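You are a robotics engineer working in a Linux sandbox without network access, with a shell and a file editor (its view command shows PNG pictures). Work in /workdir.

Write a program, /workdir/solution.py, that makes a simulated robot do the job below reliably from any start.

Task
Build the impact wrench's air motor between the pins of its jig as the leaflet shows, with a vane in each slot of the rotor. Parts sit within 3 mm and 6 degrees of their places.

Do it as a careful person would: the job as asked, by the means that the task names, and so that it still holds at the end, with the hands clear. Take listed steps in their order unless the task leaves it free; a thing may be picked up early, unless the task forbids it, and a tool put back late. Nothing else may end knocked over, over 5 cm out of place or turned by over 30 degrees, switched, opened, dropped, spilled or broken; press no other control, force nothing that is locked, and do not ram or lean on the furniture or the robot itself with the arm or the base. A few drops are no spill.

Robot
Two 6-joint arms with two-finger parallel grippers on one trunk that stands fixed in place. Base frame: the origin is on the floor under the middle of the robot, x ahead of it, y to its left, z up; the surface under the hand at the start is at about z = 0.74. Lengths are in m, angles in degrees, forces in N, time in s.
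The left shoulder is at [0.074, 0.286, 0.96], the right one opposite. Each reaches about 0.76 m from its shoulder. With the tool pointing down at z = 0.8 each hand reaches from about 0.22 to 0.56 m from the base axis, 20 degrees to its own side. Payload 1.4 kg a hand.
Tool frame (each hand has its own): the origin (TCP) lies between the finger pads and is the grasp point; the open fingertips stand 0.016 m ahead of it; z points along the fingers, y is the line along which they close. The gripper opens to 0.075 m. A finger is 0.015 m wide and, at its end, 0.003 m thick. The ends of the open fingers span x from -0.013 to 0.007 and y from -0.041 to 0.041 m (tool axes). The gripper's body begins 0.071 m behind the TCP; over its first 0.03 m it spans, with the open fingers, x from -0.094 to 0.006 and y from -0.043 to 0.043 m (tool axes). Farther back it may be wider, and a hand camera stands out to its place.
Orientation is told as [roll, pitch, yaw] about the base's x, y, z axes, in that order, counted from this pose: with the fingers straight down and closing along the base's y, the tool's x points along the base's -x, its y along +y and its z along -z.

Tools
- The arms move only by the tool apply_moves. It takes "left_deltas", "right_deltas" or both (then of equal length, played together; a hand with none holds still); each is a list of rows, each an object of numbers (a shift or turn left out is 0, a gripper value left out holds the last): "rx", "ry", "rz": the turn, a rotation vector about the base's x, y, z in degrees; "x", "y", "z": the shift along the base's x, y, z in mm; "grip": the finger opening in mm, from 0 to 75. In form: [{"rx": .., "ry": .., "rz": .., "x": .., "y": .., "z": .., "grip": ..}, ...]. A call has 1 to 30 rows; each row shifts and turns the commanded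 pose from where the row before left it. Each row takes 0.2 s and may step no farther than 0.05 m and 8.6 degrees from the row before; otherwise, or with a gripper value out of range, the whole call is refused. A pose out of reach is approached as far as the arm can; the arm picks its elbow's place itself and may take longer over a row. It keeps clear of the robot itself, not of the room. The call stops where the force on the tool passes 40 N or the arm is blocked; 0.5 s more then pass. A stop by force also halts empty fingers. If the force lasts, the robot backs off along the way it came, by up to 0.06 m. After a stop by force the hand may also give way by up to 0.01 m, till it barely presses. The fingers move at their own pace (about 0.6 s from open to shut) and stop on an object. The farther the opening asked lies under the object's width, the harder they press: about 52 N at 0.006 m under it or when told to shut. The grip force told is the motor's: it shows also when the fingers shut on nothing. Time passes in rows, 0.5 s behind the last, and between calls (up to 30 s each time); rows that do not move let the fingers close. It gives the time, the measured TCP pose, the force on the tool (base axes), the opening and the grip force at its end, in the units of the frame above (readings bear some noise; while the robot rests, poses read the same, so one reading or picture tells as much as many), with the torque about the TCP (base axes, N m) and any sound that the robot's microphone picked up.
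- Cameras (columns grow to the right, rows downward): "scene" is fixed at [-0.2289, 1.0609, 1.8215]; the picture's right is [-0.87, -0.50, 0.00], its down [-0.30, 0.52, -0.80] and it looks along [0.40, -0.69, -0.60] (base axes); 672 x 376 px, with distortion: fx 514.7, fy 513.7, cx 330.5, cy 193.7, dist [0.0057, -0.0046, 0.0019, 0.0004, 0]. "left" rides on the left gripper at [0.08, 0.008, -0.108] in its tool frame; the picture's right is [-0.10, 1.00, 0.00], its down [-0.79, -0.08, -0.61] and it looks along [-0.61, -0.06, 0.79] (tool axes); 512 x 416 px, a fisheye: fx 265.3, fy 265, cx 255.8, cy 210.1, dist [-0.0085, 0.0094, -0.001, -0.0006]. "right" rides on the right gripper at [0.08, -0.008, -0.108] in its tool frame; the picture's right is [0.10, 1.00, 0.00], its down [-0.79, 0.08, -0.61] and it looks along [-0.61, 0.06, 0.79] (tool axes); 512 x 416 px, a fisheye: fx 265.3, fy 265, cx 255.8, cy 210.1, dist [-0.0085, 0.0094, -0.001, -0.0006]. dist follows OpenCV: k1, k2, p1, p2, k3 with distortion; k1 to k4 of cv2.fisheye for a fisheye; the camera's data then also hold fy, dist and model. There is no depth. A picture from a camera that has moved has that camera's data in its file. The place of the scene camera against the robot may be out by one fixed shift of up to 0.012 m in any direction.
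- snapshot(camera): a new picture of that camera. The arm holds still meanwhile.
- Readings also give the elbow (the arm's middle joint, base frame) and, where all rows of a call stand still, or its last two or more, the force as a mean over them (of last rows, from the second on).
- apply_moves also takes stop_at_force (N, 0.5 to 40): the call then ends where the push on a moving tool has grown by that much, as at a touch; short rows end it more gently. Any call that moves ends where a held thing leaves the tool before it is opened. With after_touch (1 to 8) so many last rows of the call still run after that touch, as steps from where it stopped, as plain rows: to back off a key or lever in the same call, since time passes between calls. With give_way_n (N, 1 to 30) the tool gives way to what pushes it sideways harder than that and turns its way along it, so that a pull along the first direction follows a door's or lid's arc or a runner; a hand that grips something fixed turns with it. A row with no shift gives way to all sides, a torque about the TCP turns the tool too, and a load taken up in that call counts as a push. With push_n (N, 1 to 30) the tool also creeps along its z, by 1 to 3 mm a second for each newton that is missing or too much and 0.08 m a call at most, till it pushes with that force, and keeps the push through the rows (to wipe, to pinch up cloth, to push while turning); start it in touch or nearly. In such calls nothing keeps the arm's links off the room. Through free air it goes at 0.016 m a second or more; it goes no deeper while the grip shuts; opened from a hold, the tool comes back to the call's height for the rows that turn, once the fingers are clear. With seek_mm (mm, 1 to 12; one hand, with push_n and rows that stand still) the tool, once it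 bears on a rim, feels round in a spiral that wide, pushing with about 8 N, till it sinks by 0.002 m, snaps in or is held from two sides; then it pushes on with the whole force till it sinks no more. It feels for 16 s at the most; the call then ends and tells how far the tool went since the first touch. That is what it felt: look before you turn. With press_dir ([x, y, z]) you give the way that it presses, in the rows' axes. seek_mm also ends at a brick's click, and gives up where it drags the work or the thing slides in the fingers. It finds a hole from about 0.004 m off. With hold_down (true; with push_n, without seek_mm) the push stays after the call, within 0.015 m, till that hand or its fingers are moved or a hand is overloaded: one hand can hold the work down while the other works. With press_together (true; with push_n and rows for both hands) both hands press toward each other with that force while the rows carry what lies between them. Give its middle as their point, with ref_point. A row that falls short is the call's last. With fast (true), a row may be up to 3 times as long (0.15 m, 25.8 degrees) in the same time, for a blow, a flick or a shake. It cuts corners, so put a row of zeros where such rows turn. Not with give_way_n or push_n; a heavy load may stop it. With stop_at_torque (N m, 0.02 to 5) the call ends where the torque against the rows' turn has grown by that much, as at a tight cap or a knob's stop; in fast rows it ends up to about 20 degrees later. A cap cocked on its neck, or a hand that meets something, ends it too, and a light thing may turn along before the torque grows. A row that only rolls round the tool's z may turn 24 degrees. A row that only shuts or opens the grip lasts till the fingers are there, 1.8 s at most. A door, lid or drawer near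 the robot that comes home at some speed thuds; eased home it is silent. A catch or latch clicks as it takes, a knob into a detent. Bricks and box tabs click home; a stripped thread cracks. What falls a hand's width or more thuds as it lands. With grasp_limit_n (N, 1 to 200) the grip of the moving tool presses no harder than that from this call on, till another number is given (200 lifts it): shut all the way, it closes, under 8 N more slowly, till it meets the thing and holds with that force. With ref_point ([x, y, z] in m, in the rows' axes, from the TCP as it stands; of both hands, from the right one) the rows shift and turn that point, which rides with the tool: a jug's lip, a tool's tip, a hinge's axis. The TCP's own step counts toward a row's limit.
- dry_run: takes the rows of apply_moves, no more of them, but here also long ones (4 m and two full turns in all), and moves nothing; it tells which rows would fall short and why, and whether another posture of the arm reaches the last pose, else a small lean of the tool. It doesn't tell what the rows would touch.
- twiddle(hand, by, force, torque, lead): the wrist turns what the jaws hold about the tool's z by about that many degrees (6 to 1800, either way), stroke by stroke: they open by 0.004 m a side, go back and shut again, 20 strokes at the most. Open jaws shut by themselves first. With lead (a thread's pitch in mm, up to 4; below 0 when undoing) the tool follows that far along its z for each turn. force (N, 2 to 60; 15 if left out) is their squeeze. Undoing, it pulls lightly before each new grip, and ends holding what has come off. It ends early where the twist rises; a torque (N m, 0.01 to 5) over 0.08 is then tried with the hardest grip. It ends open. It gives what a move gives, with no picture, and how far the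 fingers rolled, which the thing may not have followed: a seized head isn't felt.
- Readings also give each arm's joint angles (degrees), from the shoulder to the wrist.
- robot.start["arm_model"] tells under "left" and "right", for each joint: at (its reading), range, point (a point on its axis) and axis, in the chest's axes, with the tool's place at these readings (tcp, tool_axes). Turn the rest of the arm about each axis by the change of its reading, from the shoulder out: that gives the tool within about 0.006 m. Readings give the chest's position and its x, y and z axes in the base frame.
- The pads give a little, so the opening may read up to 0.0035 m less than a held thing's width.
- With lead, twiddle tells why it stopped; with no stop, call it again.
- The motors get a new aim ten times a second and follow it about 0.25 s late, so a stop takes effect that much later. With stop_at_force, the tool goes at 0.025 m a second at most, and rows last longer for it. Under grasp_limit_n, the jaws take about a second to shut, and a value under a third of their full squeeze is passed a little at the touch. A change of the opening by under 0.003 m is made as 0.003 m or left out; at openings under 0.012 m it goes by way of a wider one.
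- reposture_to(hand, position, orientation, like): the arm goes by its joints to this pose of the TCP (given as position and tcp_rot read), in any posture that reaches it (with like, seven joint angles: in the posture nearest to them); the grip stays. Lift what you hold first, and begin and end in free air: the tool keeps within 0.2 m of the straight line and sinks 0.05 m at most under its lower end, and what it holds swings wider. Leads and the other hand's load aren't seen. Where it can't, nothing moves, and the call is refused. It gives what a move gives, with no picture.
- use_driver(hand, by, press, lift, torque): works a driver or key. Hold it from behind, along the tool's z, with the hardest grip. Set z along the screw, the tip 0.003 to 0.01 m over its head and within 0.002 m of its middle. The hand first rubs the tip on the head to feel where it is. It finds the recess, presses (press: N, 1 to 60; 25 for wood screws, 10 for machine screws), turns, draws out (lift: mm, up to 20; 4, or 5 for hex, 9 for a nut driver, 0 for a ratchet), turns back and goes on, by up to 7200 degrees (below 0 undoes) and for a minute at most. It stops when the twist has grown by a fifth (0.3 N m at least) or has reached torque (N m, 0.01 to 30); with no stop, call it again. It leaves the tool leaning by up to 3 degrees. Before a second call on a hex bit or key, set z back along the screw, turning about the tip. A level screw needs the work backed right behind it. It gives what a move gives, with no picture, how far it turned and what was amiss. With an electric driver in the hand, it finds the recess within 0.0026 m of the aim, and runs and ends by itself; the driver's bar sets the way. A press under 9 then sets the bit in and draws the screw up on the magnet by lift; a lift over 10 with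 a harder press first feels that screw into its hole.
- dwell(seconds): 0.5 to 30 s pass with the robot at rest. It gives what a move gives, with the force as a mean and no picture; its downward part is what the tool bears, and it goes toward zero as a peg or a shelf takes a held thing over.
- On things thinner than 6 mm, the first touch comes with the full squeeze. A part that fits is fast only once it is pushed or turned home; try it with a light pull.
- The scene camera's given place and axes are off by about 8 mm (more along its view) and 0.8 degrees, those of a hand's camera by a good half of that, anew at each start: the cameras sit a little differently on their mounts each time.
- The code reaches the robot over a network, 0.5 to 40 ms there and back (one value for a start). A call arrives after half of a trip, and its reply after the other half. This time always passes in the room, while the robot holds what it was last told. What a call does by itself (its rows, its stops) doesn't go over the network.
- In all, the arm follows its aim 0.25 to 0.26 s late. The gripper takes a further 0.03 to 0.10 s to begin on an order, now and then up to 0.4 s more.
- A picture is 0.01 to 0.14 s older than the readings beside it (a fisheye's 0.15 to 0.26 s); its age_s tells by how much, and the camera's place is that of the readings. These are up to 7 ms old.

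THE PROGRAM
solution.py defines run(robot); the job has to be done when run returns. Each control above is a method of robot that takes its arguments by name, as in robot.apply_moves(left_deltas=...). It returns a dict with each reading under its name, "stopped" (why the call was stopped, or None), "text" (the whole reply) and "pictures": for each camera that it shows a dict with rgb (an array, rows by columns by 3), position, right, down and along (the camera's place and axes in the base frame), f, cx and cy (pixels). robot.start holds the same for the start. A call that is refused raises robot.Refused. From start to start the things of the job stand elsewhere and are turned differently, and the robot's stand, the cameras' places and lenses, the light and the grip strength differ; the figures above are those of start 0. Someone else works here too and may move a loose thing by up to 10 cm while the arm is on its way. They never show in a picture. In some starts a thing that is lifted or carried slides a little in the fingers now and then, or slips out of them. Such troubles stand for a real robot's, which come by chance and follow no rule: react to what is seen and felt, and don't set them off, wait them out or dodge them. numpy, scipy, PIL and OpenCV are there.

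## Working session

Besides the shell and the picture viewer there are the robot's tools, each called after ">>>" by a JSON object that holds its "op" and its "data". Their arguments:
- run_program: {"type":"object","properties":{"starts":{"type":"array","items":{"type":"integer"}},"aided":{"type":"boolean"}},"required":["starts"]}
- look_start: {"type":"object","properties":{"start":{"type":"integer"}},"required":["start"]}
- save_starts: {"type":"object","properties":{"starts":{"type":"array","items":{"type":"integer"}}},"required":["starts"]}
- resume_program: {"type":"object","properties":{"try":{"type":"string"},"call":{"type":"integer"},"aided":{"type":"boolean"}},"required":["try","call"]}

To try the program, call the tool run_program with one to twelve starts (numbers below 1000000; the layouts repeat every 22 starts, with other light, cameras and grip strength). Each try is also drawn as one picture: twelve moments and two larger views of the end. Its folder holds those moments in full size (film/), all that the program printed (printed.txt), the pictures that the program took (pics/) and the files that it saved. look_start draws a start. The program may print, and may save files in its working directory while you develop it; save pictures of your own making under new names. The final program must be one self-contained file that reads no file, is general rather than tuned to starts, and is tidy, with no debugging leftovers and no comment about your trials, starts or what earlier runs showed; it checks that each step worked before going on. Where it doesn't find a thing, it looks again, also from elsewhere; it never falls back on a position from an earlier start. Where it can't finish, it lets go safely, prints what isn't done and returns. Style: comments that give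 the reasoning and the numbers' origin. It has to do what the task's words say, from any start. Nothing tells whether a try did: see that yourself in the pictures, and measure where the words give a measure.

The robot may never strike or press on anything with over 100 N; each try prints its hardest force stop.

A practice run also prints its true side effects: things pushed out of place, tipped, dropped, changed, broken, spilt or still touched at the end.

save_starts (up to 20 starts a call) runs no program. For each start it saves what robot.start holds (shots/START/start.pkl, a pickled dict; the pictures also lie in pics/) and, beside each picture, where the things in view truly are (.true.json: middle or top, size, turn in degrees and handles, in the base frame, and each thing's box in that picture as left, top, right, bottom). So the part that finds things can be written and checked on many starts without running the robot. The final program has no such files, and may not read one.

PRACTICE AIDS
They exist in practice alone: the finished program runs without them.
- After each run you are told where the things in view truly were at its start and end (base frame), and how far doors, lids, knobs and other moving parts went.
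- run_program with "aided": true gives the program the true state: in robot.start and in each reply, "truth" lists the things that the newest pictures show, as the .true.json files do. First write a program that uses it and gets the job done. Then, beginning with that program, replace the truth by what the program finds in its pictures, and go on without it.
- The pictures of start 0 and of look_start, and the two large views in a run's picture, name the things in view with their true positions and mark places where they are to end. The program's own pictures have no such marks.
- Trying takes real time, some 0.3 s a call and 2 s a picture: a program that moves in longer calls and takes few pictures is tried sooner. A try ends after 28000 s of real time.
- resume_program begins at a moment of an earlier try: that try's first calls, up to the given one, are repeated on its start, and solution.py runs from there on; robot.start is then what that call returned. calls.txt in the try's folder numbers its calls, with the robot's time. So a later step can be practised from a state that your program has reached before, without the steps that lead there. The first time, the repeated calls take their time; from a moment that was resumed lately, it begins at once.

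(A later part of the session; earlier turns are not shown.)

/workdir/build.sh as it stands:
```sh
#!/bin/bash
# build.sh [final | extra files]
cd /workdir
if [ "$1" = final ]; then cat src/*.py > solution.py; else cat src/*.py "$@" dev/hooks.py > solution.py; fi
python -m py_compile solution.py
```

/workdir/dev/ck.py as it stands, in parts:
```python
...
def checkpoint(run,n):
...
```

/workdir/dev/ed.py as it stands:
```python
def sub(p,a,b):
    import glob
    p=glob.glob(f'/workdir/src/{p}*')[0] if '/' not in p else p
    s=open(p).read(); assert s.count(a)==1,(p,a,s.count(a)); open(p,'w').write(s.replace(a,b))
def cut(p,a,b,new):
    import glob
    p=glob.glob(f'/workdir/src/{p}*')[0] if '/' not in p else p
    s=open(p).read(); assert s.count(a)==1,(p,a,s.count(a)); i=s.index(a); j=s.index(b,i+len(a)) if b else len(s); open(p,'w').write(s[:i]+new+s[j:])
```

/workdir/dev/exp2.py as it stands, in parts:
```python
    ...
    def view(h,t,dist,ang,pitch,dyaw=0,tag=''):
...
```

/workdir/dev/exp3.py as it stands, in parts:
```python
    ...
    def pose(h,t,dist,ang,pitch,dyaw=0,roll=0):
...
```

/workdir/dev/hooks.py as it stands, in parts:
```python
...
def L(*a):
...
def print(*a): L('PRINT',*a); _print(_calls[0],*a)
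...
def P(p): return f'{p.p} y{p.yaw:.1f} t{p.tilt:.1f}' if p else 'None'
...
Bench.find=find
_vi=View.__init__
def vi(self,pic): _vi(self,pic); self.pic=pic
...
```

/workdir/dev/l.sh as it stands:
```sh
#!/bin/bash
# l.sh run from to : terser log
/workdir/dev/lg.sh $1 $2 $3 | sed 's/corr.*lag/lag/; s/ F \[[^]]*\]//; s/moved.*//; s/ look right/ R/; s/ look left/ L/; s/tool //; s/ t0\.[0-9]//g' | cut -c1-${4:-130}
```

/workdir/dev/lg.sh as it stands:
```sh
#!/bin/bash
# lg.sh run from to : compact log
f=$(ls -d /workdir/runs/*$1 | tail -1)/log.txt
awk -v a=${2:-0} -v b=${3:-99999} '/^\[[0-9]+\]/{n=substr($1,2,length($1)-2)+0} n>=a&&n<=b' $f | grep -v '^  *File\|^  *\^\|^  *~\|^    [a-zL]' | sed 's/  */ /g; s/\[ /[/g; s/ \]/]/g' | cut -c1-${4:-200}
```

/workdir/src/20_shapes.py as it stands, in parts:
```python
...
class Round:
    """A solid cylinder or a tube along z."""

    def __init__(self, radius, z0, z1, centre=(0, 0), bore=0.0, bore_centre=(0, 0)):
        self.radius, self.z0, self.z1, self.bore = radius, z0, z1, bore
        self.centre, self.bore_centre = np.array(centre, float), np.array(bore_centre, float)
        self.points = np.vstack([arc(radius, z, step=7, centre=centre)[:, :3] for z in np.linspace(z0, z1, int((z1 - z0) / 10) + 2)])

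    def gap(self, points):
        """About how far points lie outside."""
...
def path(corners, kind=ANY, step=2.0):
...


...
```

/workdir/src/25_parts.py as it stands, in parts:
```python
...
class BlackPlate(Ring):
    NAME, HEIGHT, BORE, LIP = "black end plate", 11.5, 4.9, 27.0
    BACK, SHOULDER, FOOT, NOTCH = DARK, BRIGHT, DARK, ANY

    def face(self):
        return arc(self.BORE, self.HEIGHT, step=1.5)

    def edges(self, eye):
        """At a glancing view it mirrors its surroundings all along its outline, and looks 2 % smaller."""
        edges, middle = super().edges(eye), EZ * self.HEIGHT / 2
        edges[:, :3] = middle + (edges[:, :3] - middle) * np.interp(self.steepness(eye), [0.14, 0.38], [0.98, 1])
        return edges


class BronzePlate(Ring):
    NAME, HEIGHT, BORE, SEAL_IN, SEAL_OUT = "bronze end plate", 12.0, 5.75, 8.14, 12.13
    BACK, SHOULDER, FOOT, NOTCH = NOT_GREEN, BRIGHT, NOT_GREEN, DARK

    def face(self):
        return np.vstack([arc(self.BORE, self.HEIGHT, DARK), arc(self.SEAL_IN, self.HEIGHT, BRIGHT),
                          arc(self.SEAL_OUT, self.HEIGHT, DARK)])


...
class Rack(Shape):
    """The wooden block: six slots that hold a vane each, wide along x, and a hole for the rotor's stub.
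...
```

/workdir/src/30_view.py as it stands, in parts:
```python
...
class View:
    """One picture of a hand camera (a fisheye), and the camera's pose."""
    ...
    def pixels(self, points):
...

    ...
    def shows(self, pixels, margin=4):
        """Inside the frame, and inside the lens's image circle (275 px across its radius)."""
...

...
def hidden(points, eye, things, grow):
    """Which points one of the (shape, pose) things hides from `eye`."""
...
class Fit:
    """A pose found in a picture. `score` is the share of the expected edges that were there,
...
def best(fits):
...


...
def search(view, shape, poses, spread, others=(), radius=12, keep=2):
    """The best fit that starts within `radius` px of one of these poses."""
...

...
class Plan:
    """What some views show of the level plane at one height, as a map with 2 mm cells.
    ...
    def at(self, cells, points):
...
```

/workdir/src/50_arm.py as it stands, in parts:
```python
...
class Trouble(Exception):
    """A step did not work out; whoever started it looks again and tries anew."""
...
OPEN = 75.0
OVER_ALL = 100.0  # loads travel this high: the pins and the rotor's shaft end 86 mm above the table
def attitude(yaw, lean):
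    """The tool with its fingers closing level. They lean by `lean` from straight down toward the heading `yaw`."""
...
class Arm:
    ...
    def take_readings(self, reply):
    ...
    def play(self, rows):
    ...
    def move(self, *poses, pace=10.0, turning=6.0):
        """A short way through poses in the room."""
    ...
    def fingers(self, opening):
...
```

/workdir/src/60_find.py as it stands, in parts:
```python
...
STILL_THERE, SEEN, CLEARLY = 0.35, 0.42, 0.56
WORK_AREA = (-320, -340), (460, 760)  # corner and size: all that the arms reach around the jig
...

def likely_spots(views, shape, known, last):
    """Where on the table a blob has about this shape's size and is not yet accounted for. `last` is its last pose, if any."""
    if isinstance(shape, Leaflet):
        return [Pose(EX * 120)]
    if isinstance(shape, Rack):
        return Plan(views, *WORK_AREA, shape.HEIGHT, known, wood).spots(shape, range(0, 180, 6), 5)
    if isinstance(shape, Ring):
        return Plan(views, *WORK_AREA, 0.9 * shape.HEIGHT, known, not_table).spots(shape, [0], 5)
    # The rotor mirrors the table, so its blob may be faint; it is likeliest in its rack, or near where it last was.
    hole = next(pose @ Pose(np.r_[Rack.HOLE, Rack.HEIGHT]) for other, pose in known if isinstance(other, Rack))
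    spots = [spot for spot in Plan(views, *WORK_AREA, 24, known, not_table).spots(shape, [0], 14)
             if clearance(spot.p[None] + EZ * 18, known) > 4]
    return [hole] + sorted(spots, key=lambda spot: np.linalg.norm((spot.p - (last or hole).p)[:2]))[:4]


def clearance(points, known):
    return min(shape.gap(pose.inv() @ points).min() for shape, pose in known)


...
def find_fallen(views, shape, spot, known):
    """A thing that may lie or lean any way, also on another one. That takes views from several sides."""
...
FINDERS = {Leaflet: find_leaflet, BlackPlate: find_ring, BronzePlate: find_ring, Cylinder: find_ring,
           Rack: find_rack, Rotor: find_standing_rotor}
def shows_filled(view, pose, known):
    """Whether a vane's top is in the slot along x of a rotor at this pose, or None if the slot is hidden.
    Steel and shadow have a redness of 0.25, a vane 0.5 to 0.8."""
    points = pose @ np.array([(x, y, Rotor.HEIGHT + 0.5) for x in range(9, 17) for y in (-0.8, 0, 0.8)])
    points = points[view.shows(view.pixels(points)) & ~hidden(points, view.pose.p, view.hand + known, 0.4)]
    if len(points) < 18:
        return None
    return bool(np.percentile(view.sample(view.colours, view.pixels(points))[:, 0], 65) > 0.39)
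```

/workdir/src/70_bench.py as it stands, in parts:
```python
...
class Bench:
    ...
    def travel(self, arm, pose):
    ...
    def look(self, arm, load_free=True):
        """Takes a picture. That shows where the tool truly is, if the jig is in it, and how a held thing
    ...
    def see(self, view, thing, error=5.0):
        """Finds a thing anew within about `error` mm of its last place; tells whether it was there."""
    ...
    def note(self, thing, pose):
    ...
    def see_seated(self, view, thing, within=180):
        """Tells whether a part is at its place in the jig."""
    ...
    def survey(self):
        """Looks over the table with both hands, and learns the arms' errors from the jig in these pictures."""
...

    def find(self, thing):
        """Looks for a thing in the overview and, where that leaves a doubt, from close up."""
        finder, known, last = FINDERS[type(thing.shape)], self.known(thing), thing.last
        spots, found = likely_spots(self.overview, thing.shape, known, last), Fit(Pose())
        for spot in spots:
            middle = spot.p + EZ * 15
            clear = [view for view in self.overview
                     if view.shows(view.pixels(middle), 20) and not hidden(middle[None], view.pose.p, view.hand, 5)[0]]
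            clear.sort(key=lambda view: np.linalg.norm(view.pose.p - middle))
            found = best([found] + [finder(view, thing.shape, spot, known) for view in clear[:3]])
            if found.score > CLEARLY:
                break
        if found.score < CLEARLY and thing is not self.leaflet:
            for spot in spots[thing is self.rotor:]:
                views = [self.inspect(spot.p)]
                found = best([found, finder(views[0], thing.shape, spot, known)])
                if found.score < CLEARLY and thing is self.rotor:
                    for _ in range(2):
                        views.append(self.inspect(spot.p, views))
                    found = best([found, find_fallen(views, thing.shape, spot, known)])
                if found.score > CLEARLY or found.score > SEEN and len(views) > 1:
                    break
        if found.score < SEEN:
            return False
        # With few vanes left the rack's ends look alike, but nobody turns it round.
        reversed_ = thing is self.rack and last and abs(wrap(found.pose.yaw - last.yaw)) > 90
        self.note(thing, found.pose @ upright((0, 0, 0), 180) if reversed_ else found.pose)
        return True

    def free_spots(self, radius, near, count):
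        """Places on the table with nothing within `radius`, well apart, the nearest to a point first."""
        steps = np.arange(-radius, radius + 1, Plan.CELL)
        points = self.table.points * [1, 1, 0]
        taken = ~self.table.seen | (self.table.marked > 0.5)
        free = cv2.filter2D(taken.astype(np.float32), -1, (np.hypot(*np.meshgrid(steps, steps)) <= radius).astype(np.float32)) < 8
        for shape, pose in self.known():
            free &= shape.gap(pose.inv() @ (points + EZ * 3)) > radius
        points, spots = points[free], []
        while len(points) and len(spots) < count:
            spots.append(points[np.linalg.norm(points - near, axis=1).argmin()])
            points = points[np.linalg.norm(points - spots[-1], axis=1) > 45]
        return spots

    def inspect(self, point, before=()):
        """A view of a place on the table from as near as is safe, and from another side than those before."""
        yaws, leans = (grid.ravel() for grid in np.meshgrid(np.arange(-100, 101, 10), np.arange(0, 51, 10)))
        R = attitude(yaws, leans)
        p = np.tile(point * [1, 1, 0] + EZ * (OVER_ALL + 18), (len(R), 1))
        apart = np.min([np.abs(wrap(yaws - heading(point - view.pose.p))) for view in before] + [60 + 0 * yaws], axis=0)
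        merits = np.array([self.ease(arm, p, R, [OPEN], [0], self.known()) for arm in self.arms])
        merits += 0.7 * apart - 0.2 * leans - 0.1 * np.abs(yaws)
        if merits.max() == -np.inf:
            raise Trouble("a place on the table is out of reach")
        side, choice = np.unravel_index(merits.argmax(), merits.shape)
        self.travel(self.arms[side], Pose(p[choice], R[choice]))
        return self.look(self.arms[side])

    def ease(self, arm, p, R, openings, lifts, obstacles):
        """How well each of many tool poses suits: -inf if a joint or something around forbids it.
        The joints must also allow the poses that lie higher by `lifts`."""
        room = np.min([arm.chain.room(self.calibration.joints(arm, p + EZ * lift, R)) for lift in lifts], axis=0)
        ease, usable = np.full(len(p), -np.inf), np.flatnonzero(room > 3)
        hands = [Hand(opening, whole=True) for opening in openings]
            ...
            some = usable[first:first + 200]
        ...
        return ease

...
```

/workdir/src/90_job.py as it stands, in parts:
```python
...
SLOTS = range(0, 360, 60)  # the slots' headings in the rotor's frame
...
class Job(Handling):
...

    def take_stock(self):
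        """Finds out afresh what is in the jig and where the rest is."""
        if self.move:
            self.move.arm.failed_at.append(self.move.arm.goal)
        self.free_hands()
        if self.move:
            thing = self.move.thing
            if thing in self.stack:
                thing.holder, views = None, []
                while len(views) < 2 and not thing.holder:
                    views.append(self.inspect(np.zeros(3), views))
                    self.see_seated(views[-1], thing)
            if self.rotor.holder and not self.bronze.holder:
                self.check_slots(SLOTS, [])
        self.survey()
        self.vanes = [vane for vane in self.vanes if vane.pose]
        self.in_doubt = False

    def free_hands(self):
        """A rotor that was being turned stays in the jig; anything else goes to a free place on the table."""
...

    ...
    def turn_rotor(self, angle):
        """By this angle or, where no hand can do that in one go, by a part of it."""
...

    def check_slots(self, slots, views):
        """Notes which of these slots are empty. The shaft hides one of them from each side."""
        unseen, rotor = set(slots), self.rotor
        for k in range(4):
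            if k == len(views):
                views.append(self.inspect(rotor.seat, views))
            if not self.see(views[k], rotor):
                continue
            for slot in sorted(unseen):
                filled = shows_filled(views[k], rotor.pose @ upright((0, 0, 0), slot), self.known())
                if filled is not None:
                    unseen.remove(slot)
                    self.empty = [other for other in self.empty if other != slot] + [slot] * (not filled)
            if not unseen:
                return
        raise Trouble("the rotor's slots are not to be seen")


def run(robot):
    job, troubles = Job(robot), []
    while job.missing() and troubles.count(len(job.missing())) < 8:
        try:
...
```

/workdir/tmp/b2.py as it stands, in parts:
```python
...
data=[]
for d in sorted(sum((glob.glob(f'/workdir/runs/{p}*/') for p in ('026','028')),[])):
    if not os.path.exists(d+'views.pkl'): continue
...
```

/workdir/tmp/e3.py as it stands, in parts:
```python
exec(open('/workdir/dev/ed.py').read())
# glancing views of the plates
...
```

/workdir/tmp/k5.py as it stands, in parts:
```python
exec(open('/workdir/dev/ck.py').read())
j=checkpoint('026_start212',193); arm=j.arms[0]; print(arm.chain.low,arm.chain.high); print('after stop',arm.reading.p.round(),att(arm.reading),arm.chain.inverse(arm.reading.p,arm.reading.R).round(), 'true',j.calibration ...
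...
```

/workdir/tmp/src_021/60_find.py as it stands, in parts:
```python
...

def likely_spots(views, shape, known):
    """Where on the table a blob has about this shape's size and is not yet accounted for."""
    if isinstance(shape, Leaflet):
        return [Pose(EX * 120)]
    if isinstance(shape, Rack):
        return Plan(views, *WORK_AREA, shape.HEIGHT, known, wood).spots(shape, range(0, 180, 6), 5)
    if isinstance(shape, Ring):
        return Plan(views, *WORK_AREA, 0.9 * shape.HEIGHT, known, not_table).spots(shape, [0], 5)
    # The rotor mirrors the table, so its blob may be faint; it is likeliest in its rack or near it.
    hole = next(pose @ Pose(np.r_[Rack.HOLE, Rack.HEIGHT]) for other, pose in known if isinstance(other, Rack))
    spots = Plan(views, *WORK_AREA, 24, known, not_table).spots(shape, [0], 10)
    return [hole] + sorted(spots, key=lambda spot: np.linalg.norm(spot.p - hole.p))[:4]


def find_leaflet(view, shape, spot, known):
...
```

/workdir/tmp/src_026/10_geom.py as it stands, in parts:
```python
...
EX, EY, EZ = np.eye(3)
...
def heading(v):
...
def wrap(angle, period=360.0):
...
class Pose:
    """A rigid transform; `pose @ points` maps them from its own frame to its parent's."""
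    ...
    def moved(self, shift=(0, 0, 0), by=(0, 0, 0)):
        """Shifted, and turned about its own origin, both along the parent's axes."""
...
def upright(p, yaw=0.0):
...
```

```bash
cd /workdir && cat > tmp/e4.py <<'EOF'
exec(open('/workdir/dev/ed.py').read())
cut('60','def likely_spots(','def clearance(','''def likely_spots(views, shape, known):
    """Where on the table a blob has about this shape's size and is not yet accounted for."""
    if isinstance(shape, Leaflet):
        return [Pose(EX * 120)]
    if isinstance(shape, Rack):
        return Plan(views, *WORK_AREA, shape.HEIGHT, known, wood).spots(shape, range(0, 180, 6), 5)
    if isinstance(shape, Ring):
        return Plan(views, *WORK_AREA, 0.9 * shape.HEIGHT, known, not_table).spots(shape, [0], 6)
    # The rotor mirrors the table, so its blob may be fainter than many others.
    return [spot for spot in Plan(views, *WORK_AREA, 24, known, not_table).spots(shape, [0], 14)
            if clearance(spot.p[None] + EZ * 18, known) > 4]


''')
cut('70','    def find(self, thing):','    def free_spots(','''    def find(self, thing):
        """Looks for a thing in the overview and, where that leaves a doubt, from close up."""
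        finder, known, last = FINDERS[type(thing.shape)], self.known(thing), thing.last
        spots, found = likely_spots(self.overview, thing.shape, known), Fit(Pose())
        if thing is self.rotor:  # likeliest in its rack, or near where it last was
            hole = self.rack.pose @ Pose(np.r_[Rack.HOLE, Rack.HEIGHT])
            spots = [hole] + sorted(spots, key=lambda spot: np.linalg.norm((spot.p - (last or hole).p)[:2]))[:4]
        for spot in spots:
            middle = spot.p + EZ * 15
            clear = [view for view in self.overview
                     if view.shows(view.pixels(middle), 20) and not hidden(middle[None], view.pose.p, view.hand, 5)[0]]
            clear.sort(key=lambda view: np.linalg.norm(view.pose.p - middle))
            found = best([found] + [finder(view, thing.shape, spot, known) for view in clear[:3]])
            if found.score > CLEARLY:
                break
        if found.score < CLEARLY and thing is not self.leaflet:
            found = self.find_close_up(thing, spots[thing is self.rotor:], found)
        if found.score < SEEN:
            return False
        # With few vanes left the rack's ends look alike, but nobody turns it round.
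        reversed_ = thing is self.rack and last and abs(wrap(found.pose.yaw - last.yaw)) > 90
        self.note(thing, found.pose @ upright((0, 0, 0), 180) if reversed_ else found.pose)
        return True

    def find_close_up(self, thing, spots, guess):
        """Goes from place to place. A part that has fallen on the jig or the rack leaves no blob, so these are searched too."""
        finder, known = FINDERS[type(thing.shape)], self.known(thing)
        places = [[guess.pose]] * bool(guess.score > SEEN) + [[spot] for spot in spots]
        if thing is not self.rack:
            on_rack = [self.rack.pose @ Pose((x, y, 0)) for y in (55, 5, -45) for x in (-23, 23)]
            places += [[Pose()], on_rack] if thing is self.rotor else [[Pose()]]
        if thing.last:
            places.sort(key=lambda place: np.linalg.norm((place[0].p - thing.last.p)[:2]) + 60 * all(place[0] is not spot for spot in spots))
        for place in places:
            middle = np.mean([spot.p for spot in place], axis=0)
            if not (view := self.inspect(middle)):
                continue
            found, views = finder(view, thing.shape, place[0], known), [view]
            if found.score < CLEARLY and thing is not self.rack:
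                for _ in range(2):
                    views.append(self.inspect(middle, views))
                found = best(find_fallen(views, thing.shape, spot, known) for spot in place)
            if found.score > SEEN:
                return found
        return Fit(Pose())

''')
cut('70','    def inspect(self','    def ease(','''    def inspect(self, point, before=()):
        """A view of a place on the table from as near as is safe, and from another side than those before; None if out of reach."""
        yaws, leans, back, aside = (grid.ravel() for grid in np.meshgrid(range(-100, 101, 10), range(0, 51, 10), (0, 40), (-40, 0, 40)))
        R = attitude(yaws, leans)
        p = point * [1, 1, 0] + EZ * (OVER_ALL + 18) + back[:, None] * (attitude(yaws, 0) @ EX) + aside[:, None] * R[..., 1]
        sights = heading((point - p - R @ self.arms[0].mount.p).T)
        apart = np.min([np.abs(wrap(sights - heading(point - view.pose.p))) for view in before] + [60 + 0 * yaws], axis=0)
        merits = np.array([self.ease(arm, p, R, [OPEN], [0], self.known()) for arm in self.arms])
        merits += 0.7 * apart - 0.2 * leans - 0.1 * np.abs(yaws) - 0.15 * back - 0.2 * np.abs(aside)
        if merits.max() == -np.inf:
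            return None
        side, choice = np.unravel_index(merits.argmax(), merits.shape)
        self.travel(self.arms[side], Pose(p[choice], R[choice]))
        return self.look(self.arms[side])

''')
sub('60','if len(points) < 18:','if len(points) < 13:')
cut('90','    def take_stock(self):','    def free_hands(self):','''    def take_stock(self):
        """Finds out afresh whether the part last handled is in the jig, and where the rest is."""
        if self.move:
            self.move.arm.failed_at.append(self.move.arm.goal)
        self.free_hands()
        if self.move and self.move.thing in self.stack:
            part, views = self.move.thing, []
            part.holder = None
            while len(views) < 2 and not part.holder:
                views.append(self.inspect(np.zeros(3), views))
                self.see_seated(views[-1], part)
        if self.move and self.rotor.holder and self.move.thing is not self.bronze:
            self.check_slots(SLOTS, [])
        self.move = None
        self.survey()
        self.vanes = [vane for vane in self.vanes if vane.pose]
        self.in_doubt = False

''')
cut('90','    def check_slots(self','def run(robot):','''    def check_slots(self, slots, views):
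        """Notes which of these slots are empty. The shaft or a pin hides one of them from each side."""
        unseen, rotor = set(slots), self.rotor
        for k in range(7):
            if k in (3, 5):
                self.turn_rotor(25)
            if k == len(views):
                views.append(self.inspect(rotor.seat, views[-2:]))
            if not self.see(views[k], rotor):
                continue
            for slot in sorted(unseen):
                filled = shows_filled(views[k], rotor.pose @ upright((0, 0, 0), slot), self.known())
                if filled is not None:
                    unseen.remove(slot)
                    self.empty = [other for other in self.empty if other != slot] + [slot] * (not filled)
            if not unseen:
                return
        raise Trouble("the rotor's slots are not to be seen")


''')
EOF
python tmp/e4.py && cat > dev/drops.py <<'EOF'
# forced drops: the fingers open at a random point of a carry to the jig
import random
DROPS={'black end plate':1,'cylinder':1,'rotor':3,'bronze end plate':0}
_follow=Arm.follow
_armed=[None]
def follow(self,aims,pace,turning=6.0):
    if _armed[0] is None or not self.held: return _follow(self,aims,pace,turning)
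    share=_armed[0]; _armed[0]=None
    rows=[]; play=self.play; self.play=rows.extend; _follow(self,aims,pace,turning); del self.play
    length=np.cumsum([np.linalg.norm([r['x'],r['y'],r['z']]) for r in rows]); k=int(np.searchsorted(length,share*length[-1]))
    rows[k]['grip']=min(75,self.opening+14); thing,self.held=self.held,None
    self.play(rows[:k+4]); self.aim=self.reading; self.fingers(0); self.held=thing
    L('FORCED drop',thing.shape.NAME,'share %.2f'%share)
    self.take_readings(self.robot.dwell(seconds=0.5))
Arm.follow=follow
_put=Job.put_in
def put_in(self,move,*a):
    name=move.thing.shape.NAME
    if DROPS.get(name):
        DROPS[name]-=1; _armed[0]=_rng.uniform(0.15,1)
    return _put(self,move,*a)
Job.put_in=put_in
_fv=Job.fit_vane
def fit_vane(self):
    print('rotor is in'); self.empty=[]; self.bronze.holder=self.jig
Job.fit_vane=fit_vane
_init=Job.__init__
def init(self,robot):
    global _rng
    _rng=random.Random(int(os.getcwd().split('start')[-1])); _init(self,robot)
Job.__init__=init
EOF
./build.sh dev/drops.py && python tmp/f1.py | head -1
```

```text
028_start230 (216, 219, 222) 0.51 [  53.06 -133.39   33.87] tilt 90 head 45 22.3s
```

```bash
cd /workdir && cat > tmp/e5.py <<'EOF'
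exec(open('/workdir/dev/ed.py').read())
sub('70','''than those before; None if out of reach."""''','''than those before."""''')
sub('70','(0, 40), (-40, 0, 40)','(0, 40, 110), (-40, 0, 40)')
sub('70','''            return None
        side, choice''','''            raise Trouble("a place on the table is out of reach")
        side, choice''')
sub('70','''            if not (view := self.inspect(middle)):
                continue
            found, views = finder(view, thing.shape, place[0], known), [view]
''','''            views = [self.inspect(middle)]
            found = finder(views[0], thing.shape, place[0], known)
''')
sub('/workdir/dev/hooks.py','''_vi=View.__init__''','''_ff=find_fallen
def find_fallen(views,shape,spot,known):
    t=time.process_time(); f=_ff(views,shape,spot,known); L('  fallen',shape.NAME,[v.n for v in views],'spot',spot.p,'%.2f'%f.score,P(f.pose),'head %.0f'%heading(f.pose.R[:,2]),'%.0fs'%(time.process_time()-t)); return f
_vi=View.__init__''')
EOF
python tmp/e5.py && ./build.sh dev/drops.py
```

```text
(no output)
```

>>> {"op": "run_program", "data": {"starts": [242,244,245,246,247,250], "aided": true}}

```text
start 242: the program ran to its end; ended at 472 s after 279 calls; force stops 0; side effects: none; picture: runs/029_start242/film.png
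truly, at the start (base frame, m): black end plate middle [0.399, 0.132, 0.746], turned -38.0 degrees; motor cylinder middle [0.384, -0.029, 0.76], turned -17.0 degrees; slotted rotor middle [0.511, -0.147, 0.783], turned -91.0 degrees; bronze end plate middle [0.528, 0.141, 0.746], turned -145.0 degrees; fibre vane middle [0.401, -0.111, 0.764], turned -91.0 degrees; fibre vane middle [0.446, -0.111, 0.764], turned -91.0 degrees; fibre vane middle [0.4, -0.146, 0.764], turned -91.0 degrees; fibre vane middle [0.445, -0.146, 0.764], turned -91.0 degrees; fibre vane middle [0.4, -0.181, 0.764], turned -91.0 degrees; fibre vane middle [0.445, -0.181, 0.764], turned -91.0 degrees; chisel grease pot middle [0.346, -0.337, 0.76], turned -90.0 degrees; spare motor brush middle [0.421, -0.377, 0.754], turned -90.0 degrees; vane rack middle [0.463, -0.147, 0.749], turned -91.0 degrees; red pot lid middle [0.348, -0.428, 0.745], turned 90.0 degrees; spare motor brush middle [0.421, -0.437, 0.754], turned -90.0 degrees; care kit tray middle [0.181, -0.432, 0.752], turned -90.0 degrees
truly, at the end (base frame, m): black end plate middle [0.501, 0.005, 0.762], turned -90.0 degrees; motor cylinder middle [0.501, 0.005, 0.788], turned -90.0 degrees; slotted rotor middle [0.501, 0.005, 0.793], turned -60.0 degrees; bronze end plate middle [0.528, 0.141, 0.746], turned -145.0 degrees; fibre vane middle [0.4, -0.111, 0.764], turned -91.0 degrees; fibre vane middle [0.445, -0.111, 0.764], turned -91.0 degrees; fibre vane middle [0.4, -0.146, 0.764], turned -91.0 degrees; fibre vane middle [0.445, -0.146, 0.764], turned -91.0 degrees; fibre vane middle [0.399, -0.181, 0.764], turned -91.0 degrees; fibre vane middle [0.445, -0.181, 0.764], turned -91.0 degrees; chisel grease pot middle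 [0.346, -0.337, 0.76], turned -90.0 degrees; care kit tray middle [0.181, -0.432, 0.752], turned -90.0 degrees; red pot lid middle [0.348, -0.428, 0.745], turned 90.0 degrees; small oil bottle middle [0.346, -0.507, 0.783], turned -90.0 degrees; steel planet gear middle [0.366, 0.406, 0.746], turned -90.0 degrees; steel planet gear middle [0.366, 0.354, 0.746], turned -90.0 degrees
42 the black end plate has slipped from the fingers; looking again
134 the cylinder has slipped from the fingers; looking again
238 the rotor has slipped from the fingers; looking again
278 rotor is in
279 the air motor is built

start 244: the program ran to its end; ended at 1247 s after 510 calls; force stops 0; side effects: none; picture: runs/029_start244/film.png
truly, at the start (base frame, m): black end plate middle [0.356, 0.16, 0.746], turned 86.0 degrees; motor cylinder middle [0.492, 0.245, 0.76], turned -131.0 degrees; slotted rotor middle [0.475, -0.11, 0.783], turned -90.0 degrees; bronze end plate middle [0.36, 0.012, 0.746], turned -54.0 degrees; fibre vane middle [0.365, -0.074, 0.764], turned -90.0 degrees; fibre vane middle [0.41, -0.075, 0.764], turned -90.0 degrees; fibre vane middle [0.364, -0.109, 0.764], turned -90.0 degrees; fibre vane middle [0.409, -0.11, 0.764], turned -90.0 degrees; fibre vane middle [0.364, -0.144, 0.764], turned -90.0 degrees; fibre vane middle [0.409, -0.145, 0.764], turned -90.0 degrees; vane rack middle [0.427, -0.11, 0.749], turned -90.0 degrees; chisel grease pot middle [0.346, -0.287, 0.76], turned -90.0 degrees; spare motor brush middle [0.421, -0.327, 0.754], turned -90.0 degrees; care kit tray middle [0.181, -0.382, 0.752], turned -90.0 degrees; red pot lid middle [0.348, -0.377, 0.745], turned 90.0 degrees; spare motor brush middle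 [0.421, -0.387, 0.754], turned -90.0 degrees
truly, at the end (base frame, m): black end plate middle [0.501, 0.055, 0.762], turned 90.0 degrees; motor cylinder middle [0.436, 0.143, 0.767], turned -126.0 degrees; slotted rotor middle [0.475, -0.11, 0.783], turned -90.0 degrees; bronze end plate middle [0.36, 0.012, 0.746], turned -54.0 degrees; fibre vane middle [0.365, -0.074, 0.764], turned -90.0 degrees; fibre vane middle [0.41, -0.075, 0.764], turned -90.0 degrees; fibre vane middle [0.364, -0.109, 0.764], turned -90.0 degrees; fibre vane middle [0.409, -0.11, 0.764], turned -90.0 degrees; fibre vane middle [0.364, -0.144, 0.764], turned -90.0 degrees; fibre vane middle [0.409, -0.145, 0.764], turned -90.0 degrees; small oil bottle middle [0.346, -0.457, 0.783], turned -90.0 degrees; red pot lid middle [0.348, -0.377, 0.745], turned 90.0 degrees; care kit tray middle [0.181, -0.382, 0.752], turned -90.0 degrees; steel planet gear middle [0.366, 0.404, 0.746], turned -90.0 degrees; steel planet gear middle [0.366, 0.456, 0.746], turned -90.0 degrees; chisel grease pot middle [0.346, -0.287, 0.76], turned -90.0 degrees
45 the black end plate has slipped from the fingers; looking again
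126 the cylinder has slipped from the fingers; looking again
208 the cylinder is not where it was; looking again
267 the fingers missed the cylinder; looking again
315 the cylinder is not where it was; looking again
363 the cylinder is not where it was; looking again
411 the cylinder is not where it was; looking again
459 the cylinder is not where it was; looking again
507 the cylinder is not where it was; looking again
510 not done: cylinder, rotor, vane, vane, vane, vane, vane, vane, bronze end plate

start 245: the program ran to its end; ended at 1261 s after 550 calls; force stops 0; side effects: none; picture: runs/029_start245/film.png
truly, at the start (base frame, m): black end plate middle [0.362, 0.206, 0.746], turned 124.0 degrees; motor cylinder middle [0.395, 0.04, 0.76], turned -20.0 degrees; slotted rotor middle [0.467, -0.163, 0.783], turned -101.0 degrees; bronze end plate middle [0.488, 0.123, 0.746], turned 51.0 degrees; fibre vane middle [0.364, -0.108, 0.764], turned -101.0 degrees; fibre vane middle [0.408, -0.116, 0.764], turned -101.0 degrees; fibre vane middle [0.358, -0.142, 0.764], turned -101.0 degrees; fibre vane middle [0.402, -0.151, 0.764], turned -101.0 degrees; fibre vane middle [0.351, -0.176, 0.764], turned -101.0 degrees; fibre vane middle [0.395, -0.185, 0.764], turned -101.0 degrees; vane rack middle [0.42, -0.154, 0.749], turned -101.0 degrees; chisel grease pot middle [0.346, -0.337, 0.76], turned -90.0 degrees; spare motor brush middle [0.421, -0.377, 0.754], turned -90.0 degrees; care kit tray middle [0.181, -0.432, 0.752], turned -90.0 degrees; red pot lid middle [0.348, -0.427, 0.745], turned 90.0 degrees; steel planet gear middle [0.366, 0.354, 0.746], turned -90.0 degrees
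truly, at the end (base frame, m): black end plate middle [0.501, 0.006, 0.762], turned 90.0 degrees; motor cylinder middle [0.365, 0.037, 0.767], turned -19.0 degrees; slotted rotor middle [0.467, -0.163, 0.783], turned -101.0 degrees; bronze end plate middle [0.488, 0.123, 0.746], turned 51.0 degrees; fibre vane middle [0.364, -0.108, 0.764], turned -101.0 degrees; fibre vane middle [0.408, -0.116, 0.764], turned -101.0 degrees; fibre vane middle [0.358, -0.142, 0.764], turned -101.0 degrees; fibre vane middle [0.402, -0.151, 0.764], turned -101.0 degrees; fibre vane middle [0.351, -0.176, 0.764], turned -101.0 degrees; fibre vane middle [0.395, -0.185, 0.764], turned -101.0 degrees; care kit tray middle [0.181, -0.432, 0.752], turned -90.0 degrees; chisel grease pot middle [0.346, -0.337, 0.76], turned -90.0 degrees; small oil bottle middle [0.346, -0.507, 0.783], turned -90.0 degrees; red pot lid middle [0.348, -0.427, 0.745], turned 90.0 degrees; steel planet gear middle [0.366, 0.406, 0.746], turned -90.0 degrees; steel planet gear middle [0.366, 0.354, 0.746], turned -90.0 degrees
31 the black end plate is not where it was; looking again
80 the black end plate has slipped from the fingers; looking again
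164 the cylinder has slipped from the fingers; looking again
218 the cylinder is not where it was; looking again
269 the cylinder is not where it was; looking again
320 the cylinder is not where it was; looking again
374 the cylinder is not where it was; looking again
429 the cylinder is not where it was; looking again
488 the cylinder is not where it was; looking again
547 the cylinder is not where it was; looking again
550 not done: cylinder, rotor, vane, vane, vane, vane, vane, vane, bronze end plate

start 246: the program ran to its end; ended at 1558 s after 506 calls; force stops 0; side effects: vm rear on the floor; picture: runs/029_start246/film.png
truly, at the start (base frame, m): black end plate middle [0.374, 0.203, 0.746], turned 17.0 degrees; motor cylinder middle [0.401, 0.053, 0.76], turned 63.0 degrees; slotted rotor middle [0.532, -0.167, 0.783], turned -103.0 degrees; bronze end plate middle [0.518, 0.14, 0.746], turned 116.0 degrees; fibre vane middle [0.432, -0.107, 0.764], turned -103.0 degrees; fibre vane middle [0.476, -0.117, 0.764], turned -103.0 degrees; fibre vane middle [0.424, -0.141, 0.764], turned -103.0 degrees; fibre vane middle [0.468, -0.151, 0.764], turned -103.0 degrees; fibre vane middle [0.416, -0.175, 0.764], turned -103.0 degrees; fibre vane middle [0.46, -0.185, 0.764], turned -103.0 degrees; small oil bottle middle [0.346, -0.507, 0.783], turned -90.0 degrees; care kit tray middle [0.181, -0.432, 0.752], turned -90.0 degrees; red pot lid middle [0.348, -0.427, 0.745], turned 90.0 degrees; chisel grease pot middle [0.346, -0.337, 0.76], turned -90.0 degrees; spare motor brush middle [0.421, -0.437, 0.754], turned -90.0 degrees; spare motor brush middle [0.421, -0.377, 0.754], turned -90.0 degrees
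truly, at the end (base frame, m): motor cylinder middle [0.401, 0.053, 0.76], turned 63.0 degrees; slotted rotor middle [0.532, -0.167, 0.783], turned -103.0 degrees; bronze end plate middle [0.518, 0.14, 0.746], turned 116.0 degrees; fibre vane middle [0.432, -0.107, 0.764], turned -103.0 degrees; fibre vane middle [0.476, -0.117, 0.764], turned -103.0 degrees; fibre vane middle [0.424, -0.141, 0.764], turned -103.0 degrees; fibre vane middle [0.468, -0.151, 0.764], turned -103.0 degrees; fibre vane middle [0.416, -0.175, 0.764], turned -103.0 degrees; fibre vane middle [0.46, -0.185, 0.764], turned -103.0 degrees; chisel grease pot middle [0.346, -0.337, 0.76], turned -90.0 degrees; care kit tray middle [0.181, -0.432, 0.752], turned -90.0 degrees; small oil bottle middle [0.346, -0.507, 0.783], turned -90.0 degrees; red pot lid middle [0.348, -0.427, 0.745], turned 90.0 degrees; steel planet gear middle [0.366, 0.406, 0.746], turned -90.0 degrees; steel planet gear middle [0.366, 0.354, 0.746], turned -90.0 degrees; steel planet gear middle [0.366, 0.458, 0.746], turned -90.0 degrees
42 the black end plate has slipped from the fingers; looking again
90 no hand can bring the black end plate to its place; looking again
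192 the black end plate is not to be found; looking again
292 the black end plate is not to be found; looking again
329 no hand can bring the black end plate to its place; looking again
431 the black end plate is not to be found; looking again
468 no hand can bring the black end plate to its place; looking again
505 no hand can bring the black end plate to its place; looking again
506 not done: black end plate, cylinder, rotor, vane, vane, vane, vane, vane, vane, bronze end plate

start 247: the program ran to its end; ended at 2197 s after 754 calls; force stops 0; side effects: none; picture: runs/029_start247/film.png
truly, at the start (base frame, m): black end plate middle [0.393, 0.078, 0.746], turned 154.0 degrees; motor cylinder middle [0.301, 0.023, 0.76], turned 131.0 degrees; slotted rotor middle [0.44, -0.135, 0.783], turned -104.0 degrees; bronze end plate middle [0.366, 0.207, 0.746], turned 127.0 degrees; fibre vane middle [0.341, -0.073, 0.764], turned -104.0 degrees; fibre vane middle [0.385, -0.085, 0.764], turned -104.0 degrees; fibre vane middle [0.332, -0.107, 0.764], turned -104.0 degrees; fibre vane middle [0.376, -0.119, 0.764], turned -104.0 degrees; fibre vane middle [0.324, -0.141, 0.764], turned -104.0 degrees; fibre vane middle [0.367, -0.152, 0.764], turned -104.0 degrees; vane rack middle [0.393, -0.123, 0.749], turned -104.0 degrees; chisel grease pot middle [0.296, -0.337, 0.76], turned -90.0 degrees; spare motor brush middle [0.371, -0.377, 0.754], turned -90.0 degrees; red pot lid middle [0.298, -0.427, 0.745], turned 90.0 degrees; care kit tray middle [0.131, -0.432, 0.752], turned -90.0 degrees; spare motor brush middle [0.371, -0.437, 0.754], turned -90.0 degrees
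truly, at the end (base frame, m): black end plate middle [0.451, 0.006, 0.762], turned -90.0 degrees; motor cylinder middle [0.451, 0.005, 0.788], turned -90.0 degrees; slotted rotor middle [0.451, 0.005, 0.804], turned -118.0 degrees; bronze end plate middle [0.366, 0.207, 0.746], turned 127.0 degrees; fibre vane middle [0.341, -0.073, 0.764], turned -105.0 degrees; fibre vane middle [0.384, -0.085, 0.764], turned -105.0 degrees; fibre vane middle [0.332, -0.107, 0.764], turned -105.0 degrees; fibre vane middle [0.376, -0.118, 0.764], turned -105.0 degrees; fibre vane middle [0.323, -0.141, 0.764], turned -105.0 degrees; fibre vane middle [0.367, -0.152, 0.764], turned -105.0 degrees; chisel grease pot middle [0.296, -0.337, 0.76], turned -90.0 degrees; red pot lid middle [0.298, -0.427, 0.745], turned 90.0 degrees; small oil bottle middle [0.296, -0.507, 0.783], turned -90.0 degrees; steel planet gear middle [0.316, 0.406, 0.746], turned -90.0 degrees; steel planet gear middle [0.316, 0.354, 0.746], turned -90.0 degrees; steel planet gear middle [0.316, 0.458, 0.746], turned -90.0 degrees
45 the black end plate has slipped from the fingers; looking again
131 the cylinder has slipped from the fingers; looking again
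220 the rotor has slipped from the fingers; looking again
312 the rotor is not to be found; looking again
394 the rotor is not to be found; looking again
476 the rotor is not to be found; looking again
558 the rotor is not to be found; looking again
642 the rotor is not to be found; looking again
671 no hand can bring the rotor to its place; looking again
753 the rotor is not to be found; looking again
754 not done: rotor, vane, vane, vane, vane, vane, vane, bronze end plate

start 250: the program ran to its end; ended at 858 s after 455 calls; force stops 0; side effects: none; picture: runs/029_start250/film.png
truly, at the start (base frame, m): black end plate middle [0.489, 0.315, 0.746], turned 33.0 degrees; motor cylinder middle [0.365, 0.066, 0.76], turned 154.0 degrees; slotted rotor middle [0.457, -0.091, 0.783], turned -90.0 degrees; bronze end plate middle [0.485, 0.202, 0.746], turned -103.0 degrees; fibre vane middle [0.345, -0.056, 0.764], turned -90.0 degrees; fibre vane middle [0.39, -0.056, 0.764], turned -90.0 degrees; fibre vane middle [0.346, -0.091, 0.764], turned -90.0 degrees; fibre vane middle [0.391, -0.091, 0.764], turned -90.0 degrees; fibre vane middle [0.346, -0.126, 0.764], turned -90.0 degrees; fibre vane middle [0.391, -0.126, 0.764], turned -90.0 degrees; vane rack middle [0.409, -0.091, 0.749], turned -90.0 degrees; chisel grease pot middle [0.346, -0.287, 0.76], turned -90.0 degrees; spare motor brush middle [0.421, -0.327, 0.754], turned -90.0 degrees; care kit tray middle [0.181, -0.382, 0.752], turned -90.0 degrees; red pot lid middle [0.348, -0.377, 0.745], turned 90.0 degrees; spare motor brush middle [0.421, -0.387, 0.754], turned -90.0 degrees
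truly, at the end (base frame, m): black end plate middle [0.501, 0.055, 0.762], turned -90.0 degrees; motor cylinder middle [0.501, 0.055, 0.788], turned 90.0 degrees; slotted rotor middle [0.501, 0.055, 0.793], turned -81.0 degrees; bronze end plate middle [0.485, 0.202, 0.746], turned -103.0 degrees; fibre vane middle [0.344, -0.056, 0.764], turned -89.0 degrees; fibre vane middle [0.389, -0.056, 0.764], turned -89.0 degrees; fibre vane middle [0.345, -0.091, 0.764], turned -89.0 degrees; fibre vane middle [0.39, -0.091, 0.764], turned -89.0 degrees; fibre vane middle [0.345, -0.126, 0.764], turned -89.0 degrees; fibre vane middle [0.39, -0.126, 0.764], turned -89.0 degrees; small oil bottle middle [0.346, -0.457, 0.783], turned -90.0 degrees; red pot lid middle [0.348, -0.377, 0.745], turned 90.0 degrees; care kit tray middle [0.181, -0.382, 0.752], turned -90.0 degrees; steel planet gear middle [0.366, 0.404, 0.746], turned -90.0 degrees; chisel grease pot middle [0.346, -0.287, 0.76], turned -90.0 degrees; steel planet gear middle [0.366, 0.456, 0.746], turned -90.0 degrees
42 the black end plate has slipped from the fingers; looking again
120 the cylinder has slipped from the fingers; looking again
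209 the rotor has slipped from the fingers; looking again
300 the rotor has slipped from the fingers; looking again
362 the rotor has slipped from the fingers; looking again
452 rotor is in
455 the air motor is built
```

```bash
cd /workdir; cat > tmp/s1.py <<'EOF'
exec(open('/workdir/dev/ck.py').read())
import re
for d in sorted(sum((glob.glob(f'/workdir/runs/{p}*/') for p in sys.argv[1].split(',')),[])):
    if not os.path.exists(d+'log.txt'): continue
    Ls=open(d+'log.txt').read().split('\n'); start=None
    for i,l in enumerate(Ls):
        if ' see ' in l and 'True' in l: start=re.search(r'\[([^\]]*)\] y',l[6:])[1]
        if 'PRINT' in l and 'slipped' in l:
            n=int(l[1:l.index(']')]); name=l.split('the ')[1].split()[0]
            try: j=checkpoint(d.split('/')[-2],n); at=j.move.thing.last; at=f'{at.p.round()} t{at.tilt:.0f}'
            except Exception as e: at='?'
            nxt=next((x for x in Ls[i:] if re.search(f'(find|see_seated) {name}.*True',x)),'')
            print(d[-13:-1],name,'F' if 'FORCED' in Ls[i-1] else 'R',Ls[i-1].split('share')[-1][:5] if 'FORCED' in Ls[i-1] else '','from',np.round([float(x) for x in start.split()]),'at',at,'->',re.sub(r' cpu.*| moved.*','',nxt.split('True')[-1]))
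EOF
python tmp/s1.py 023,026,028,029
```

```text
023_start141 black R  from [-112.  234.   -1.] at [-112.  235.   44.] t0 ->  [-120.1  228.1    1.2] y-80.9 t1.0
023_start146 rotor R  from [-69.  75.  17.] at [-65.  51. 119.] t70 ->  [-33.   96.2  16.5] y28.5 t89.7
023_start146 rotor R  from [-115.   56.   16.] at [-106.   43.  116.] t75 ->  [ 11.9 140.2  17.2] y-69.1 t89.6
026_start198 bronze R  from [ 26. 139.   2.] at [  7.  48. 101.] t3 ->  [13.4 75.9 -1.4] y58.7 t1.3
028_start227 rotor R  from [-137.  -28.   16.] at [-94. -20. 115.] t56 ->  [-85.1 -21.   17.5] y-50.1 t90.3
028_start230 cylinder R  from [-79. 261.   2.] at [-77. 256.  44.] t0 ->  [-21.  248.7  -3. ] y-107.1 t0.2
028_start230 rotor R  from [  22. -166.   19.] at [  22. -166.   55.] t0 ->  [  42.5 -130.5    9.6] y-15.1 t0.7
028_start238 black R  from [-118.  106.    1.] at [-117.  107.   98.] t1 ->  [-123.1  105.6   -0.9] y-79.5 t0.7
029_start242 black F  0.44 from [-100.  128.    1.] at [-39.  48. 101.] t2 ->  [-102.1  120.6    1.3] y-41.7 t1.3
029_start242 cylinder F  0.57 from [-118.  -34.    0.] at [-41. -11. 102.] t5 ->  [-88.2 -11.7  -1. ] y-64.3 t0.6
029_start242 rotor F  0.97 from [  10. -153.   17.] at [ 2.  1. 79.] t0 ->  0.59/175 [ 0.  -0.1 28. ] y-0.6 t0.0
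029_start244 black F  0.95 from [-146.  106.    2.] at [-1.  0. 97.] t0 ->  [-71.3 -18.6  -1.1] y-23.2 t0.3
029_start244 cylinder F  0.82 from [-11. 194.   0.] at [ 1.  1. 97.] t0 ->  [-49.9  76.7  25.8] y-110.9 t89.1
029_start245 black F  0.26 from [-91. 233.   1.] at [-54. 141. 101.] t1 ->  [-90.1 232.   -2.6] y-51.4 t1.1
029_start245 cylinder F  0.55 from [-106.   35.   -1.] at [-43.  15. 101.] t3 ->  [-145.    13.5   25.9] y174.7 t89.6
029_start246 black F  0.94 from [-123.  199.   -2.] at [-0.  0. 97.] t0 ->  [ 0.1  0.5 -1.4] y-0.0 t2.5
029_start247 black F  0.54 from [-58.  72.  -0.] at [-32.  38. 105.] t10 ->  [-90.1  41.3   0.5] y25.5 t0.6
029_start247 cylinder F  0.17 from [-152.   19.    2.] at [-142.   17.  101.] t4 ->  [-148.5   18.5   -2. ] y130.7 t0.2
029_start247 rotor F  0.89 from [ -11. -141.   18.] at [ 1.  0. 80.] t0 ->  [16.8 -1.2 14.3] y6.4 t1.1
029_start250 black F  0.48 from [-10. 262.  -0.] at [ -5. 116. 104.] t9 ->  [-25.7 229.6  -3.9] y-23.8 t0.4
029_start250 cylinder F  0.94 from [-136.   10.   -0.] at [ 1. -1. 98.] t0 ->  [-124.     2.2   -3.4] y108.8 t0.5
029_start250 rotor F  0.63 from [ -44. -147.   16.] at [  3.   1. 108.] t0 ->  [-139.9  -59.5   16.5] y38.3 t90.0
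029_start250 rotor F  0.21 from [-120.   54.   18.] at [-112.   43.  117.] t78 ->  [-122.6   41.7   16.4] y24.8 t89.6
029_start250 rotor F  0.18 from [-123.   41.   16.] at [-114.   32.  117.] t78 ->  [-119.4   55.4   17. ] y29.5 t90.1
```

```bash
cd /workdir && for s in 244 245; do dev/l.sh 029_start$s 120 275 150 | grep  "fallen\|plan\|see cyl\|find cyl" | cut -c1-140 | head -12; done; dev/l.sh 029_start247 220 315 150 | grep  "fallen\|see_seated" | cut -c1-140; dev/l.sh 029_start250 120 175 150 | grep  "fallen\|see_seated\|find cyl" | cut -c1-140; grep -h "fallen" runs/029_start250/log.txt | cut -c1-150 | tail -4
```

```text
[121] see cylinder True 0.61/290 [-10.8 193.5 0.2] y-129.8 
[170] fallen cylinder [164, 167, 170] spot [0. 0. 0.] 0.00 [0.1 3.2 -5.] y152.0 t9.4 head 96 30s
[180] fallen cylinder [173, 176, 180] spot [84. 8. 0.] 0.00 [65.2 22.7 14.3] y56.5 t92.4 head -90 17s
[191] fallen cylinder [183, 187, 191] spot [84. -64. 0.] 0.16 [73.7 -54.4 39.4] y129.0 t88.1 head 13 17s
[201] fallen cylinder [195, 198, 201] spot [-66. 90. 0.] 0.43 [-49.9 76.7 25.8] y-110.9 t89.1 head 145 16s
[201] find cylinder True [-49.9 76.7 25.8] y-110.9 t89.1 cpu 165
[201] plan cylinder none 0.1s
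[201] plan cylinder left merit -41 pick yaw -35 lean -1 set yaw -35 lean 0 goal [-103.7 12.4 26.8] y-110.9 t90.0 5.2s
[205] see cylinder True 0.43/275 [-49.8 76.7 25.9] y-116.3 t89.1 
[208] see cylinder True 0.46/262 [-49. 76.4 26.4] y-134.4 t89.1 
[252] fallen cylinder [246, 249, 252] spot [-66. 90. 0.] 0.43 [-49.9 76.7 26.2] y-112.9 t89.3 head 144 16s
[252] find cylinder True [-49.9 76.7 26.2] y-112.9 t89.3 cpu 215
[149] plan cylinder left merit 59 pick yaw -8 lean 20 set yaw -78 lean 20 goal [0. 0. 28.] y-90.0 0.9s
[153] see cylinder True 0.58/304 [-105.9 35.4 -1.] y-20.6 t1.0 
[156] see cylinder True 0.64/289 [-105.7 35.3 -1.9] y-20.7 t1.7 
[159] see cylinder True 0.60/291 [-105.9 35.2 -1.] y-20.0 t1.6 
[208] fallen cylinder [202, 205, 208] spot [-138. 34. 0.] 0.46 [-145. 13.5 25.9] y174.7 t89.6 head 71 17s
[208] find cylinder True [-145. 13.5 25.9] y174.7 t89.6 cpu 115
[208] plan cylinder none 0.1s
[208] plan cylinder left merit -41 pick yaw -109 lean -0 set yaw -109 lean 0 goal [-136.4 -56.9 26.9] y174.7 t90.0 19.0s
[212] see cylinder True 0.42/273 [-145.1 13.9 25.8] y170.9 t89.5 
[215] see cylinder True 0.38/259 [-145.4 12.9 26.4] y177.1 t89.5 
[218] see cylinder False 0.33/264 [-144.6 13.2 26.] y160.9 t89.4 
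[262] fallen cylinder [256, 259, 262] spot [-138. 34. 0.] 0.43 [-130.9 51.9 23.4] y147.7 t88.4 head -110 16s
[226] see_seated rotor False 0.58/188 [5.9 0.2 28.8] y4.5 
[229] see_seated rotor False 0.64/170 [1.5 4.7 28.5] y4.3 
[266] fallen rotor [259, 262, 266] spot [0. 0. 0.] 0.00 [1.9 -0.9 37.7] y2.0 t4.7 head 153 35s
[275] fallen rotor [269, 272, 275] spot [-0.3 -118.7 2.6] 0.00 [5.7 -122.9 79.7] y-9.5 t125.9 head 47 16s
[275] fallen rotor [269, 272, 275] spot [-11.8 -163.3 2.2] 0.25 [-2.4 -138. 47.3] y44.2 t94.1 head -102 16s
[275] fallen rotor [269, 272, 275] spot [-48.8 -106.3 3.] 0.17 [-30.3 -91.5 60.3] y21.6 t124.6 head -90 18s
[275] fallen rotor [269, 272, 275] spot [-60.2 -150.8 2.6] 0.00 [-76.5 -116.9 11.] y14.7 t91.0 head -104 18s
[275] fallen rotor [269, 272, 275] spot [-97.2 -93.8 3.4] 0.00 [-118.8 -78.7 14.7] y27.0 t86.6 head -103 25s
[275] fallen rotor [269, 272, 275] spot [-108.6 -138.4 3.] 0.31 [-132.1 -144.9 41.] y-28.6 t89.7 head 75 28s
[285] fallen rotor [279, 282, 285] spot [-102. 190. 0.] 0.00 [-94.3 220.3 16.7] y41.9 t123.0 head -63 19s
[294] fallen rotor [288, 291, 294] spot [26. 324. 0.] 0.33 [31.2 327.3 15.7] y5.0 t77.0 head 95 11s
[303] fallen rotor [297, 300, 303] spot [-136. 332. 0.] 0.14 [-138.3 349.1 62.5] y-87.1 t178.1 head 56 12s
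[312] fallen rotor [306, 309, 312] spot [-84. 376. 0.] 0.16 [-86.3 392.9 5.8] y132.0 t49.6 head 169 11s
[125] see_seated cylinder False 0.27/116 [1.9 0.3 28.3] y0.0 
[128] see_seated cylinder False 0.29/265 [-1.5 -2.3 27.8] y113.8 
[154] find cylinder True [-124. 2.2 -3.4] y108.8 cpu 64
[253]   fallen rotor [247, 250, 253] spot [0. 0. 0.] 0.00 [-29.1  -5.7  39.9] y-11.6 t129.7 head -15 45s
[263]   fallen rotor [256, 259, 263] spot [-142.  -48.    0.] 0.53 [-139.9  -59.5   16.5] y38.3 t90.0 head 100 11s
[344]   fallen rotor [338, 341, 344] spot [-120.   68.    0.] 0.51 [-122.6   41.7   16.4] y24.8 t89.6 head 84 11s
[406]   fallen rotor [400, 403, 406] spot [-114.   80.    0.] 0.50 [-119.4   55.4   17. ] y29.5 t90.1 head 81 11s
```

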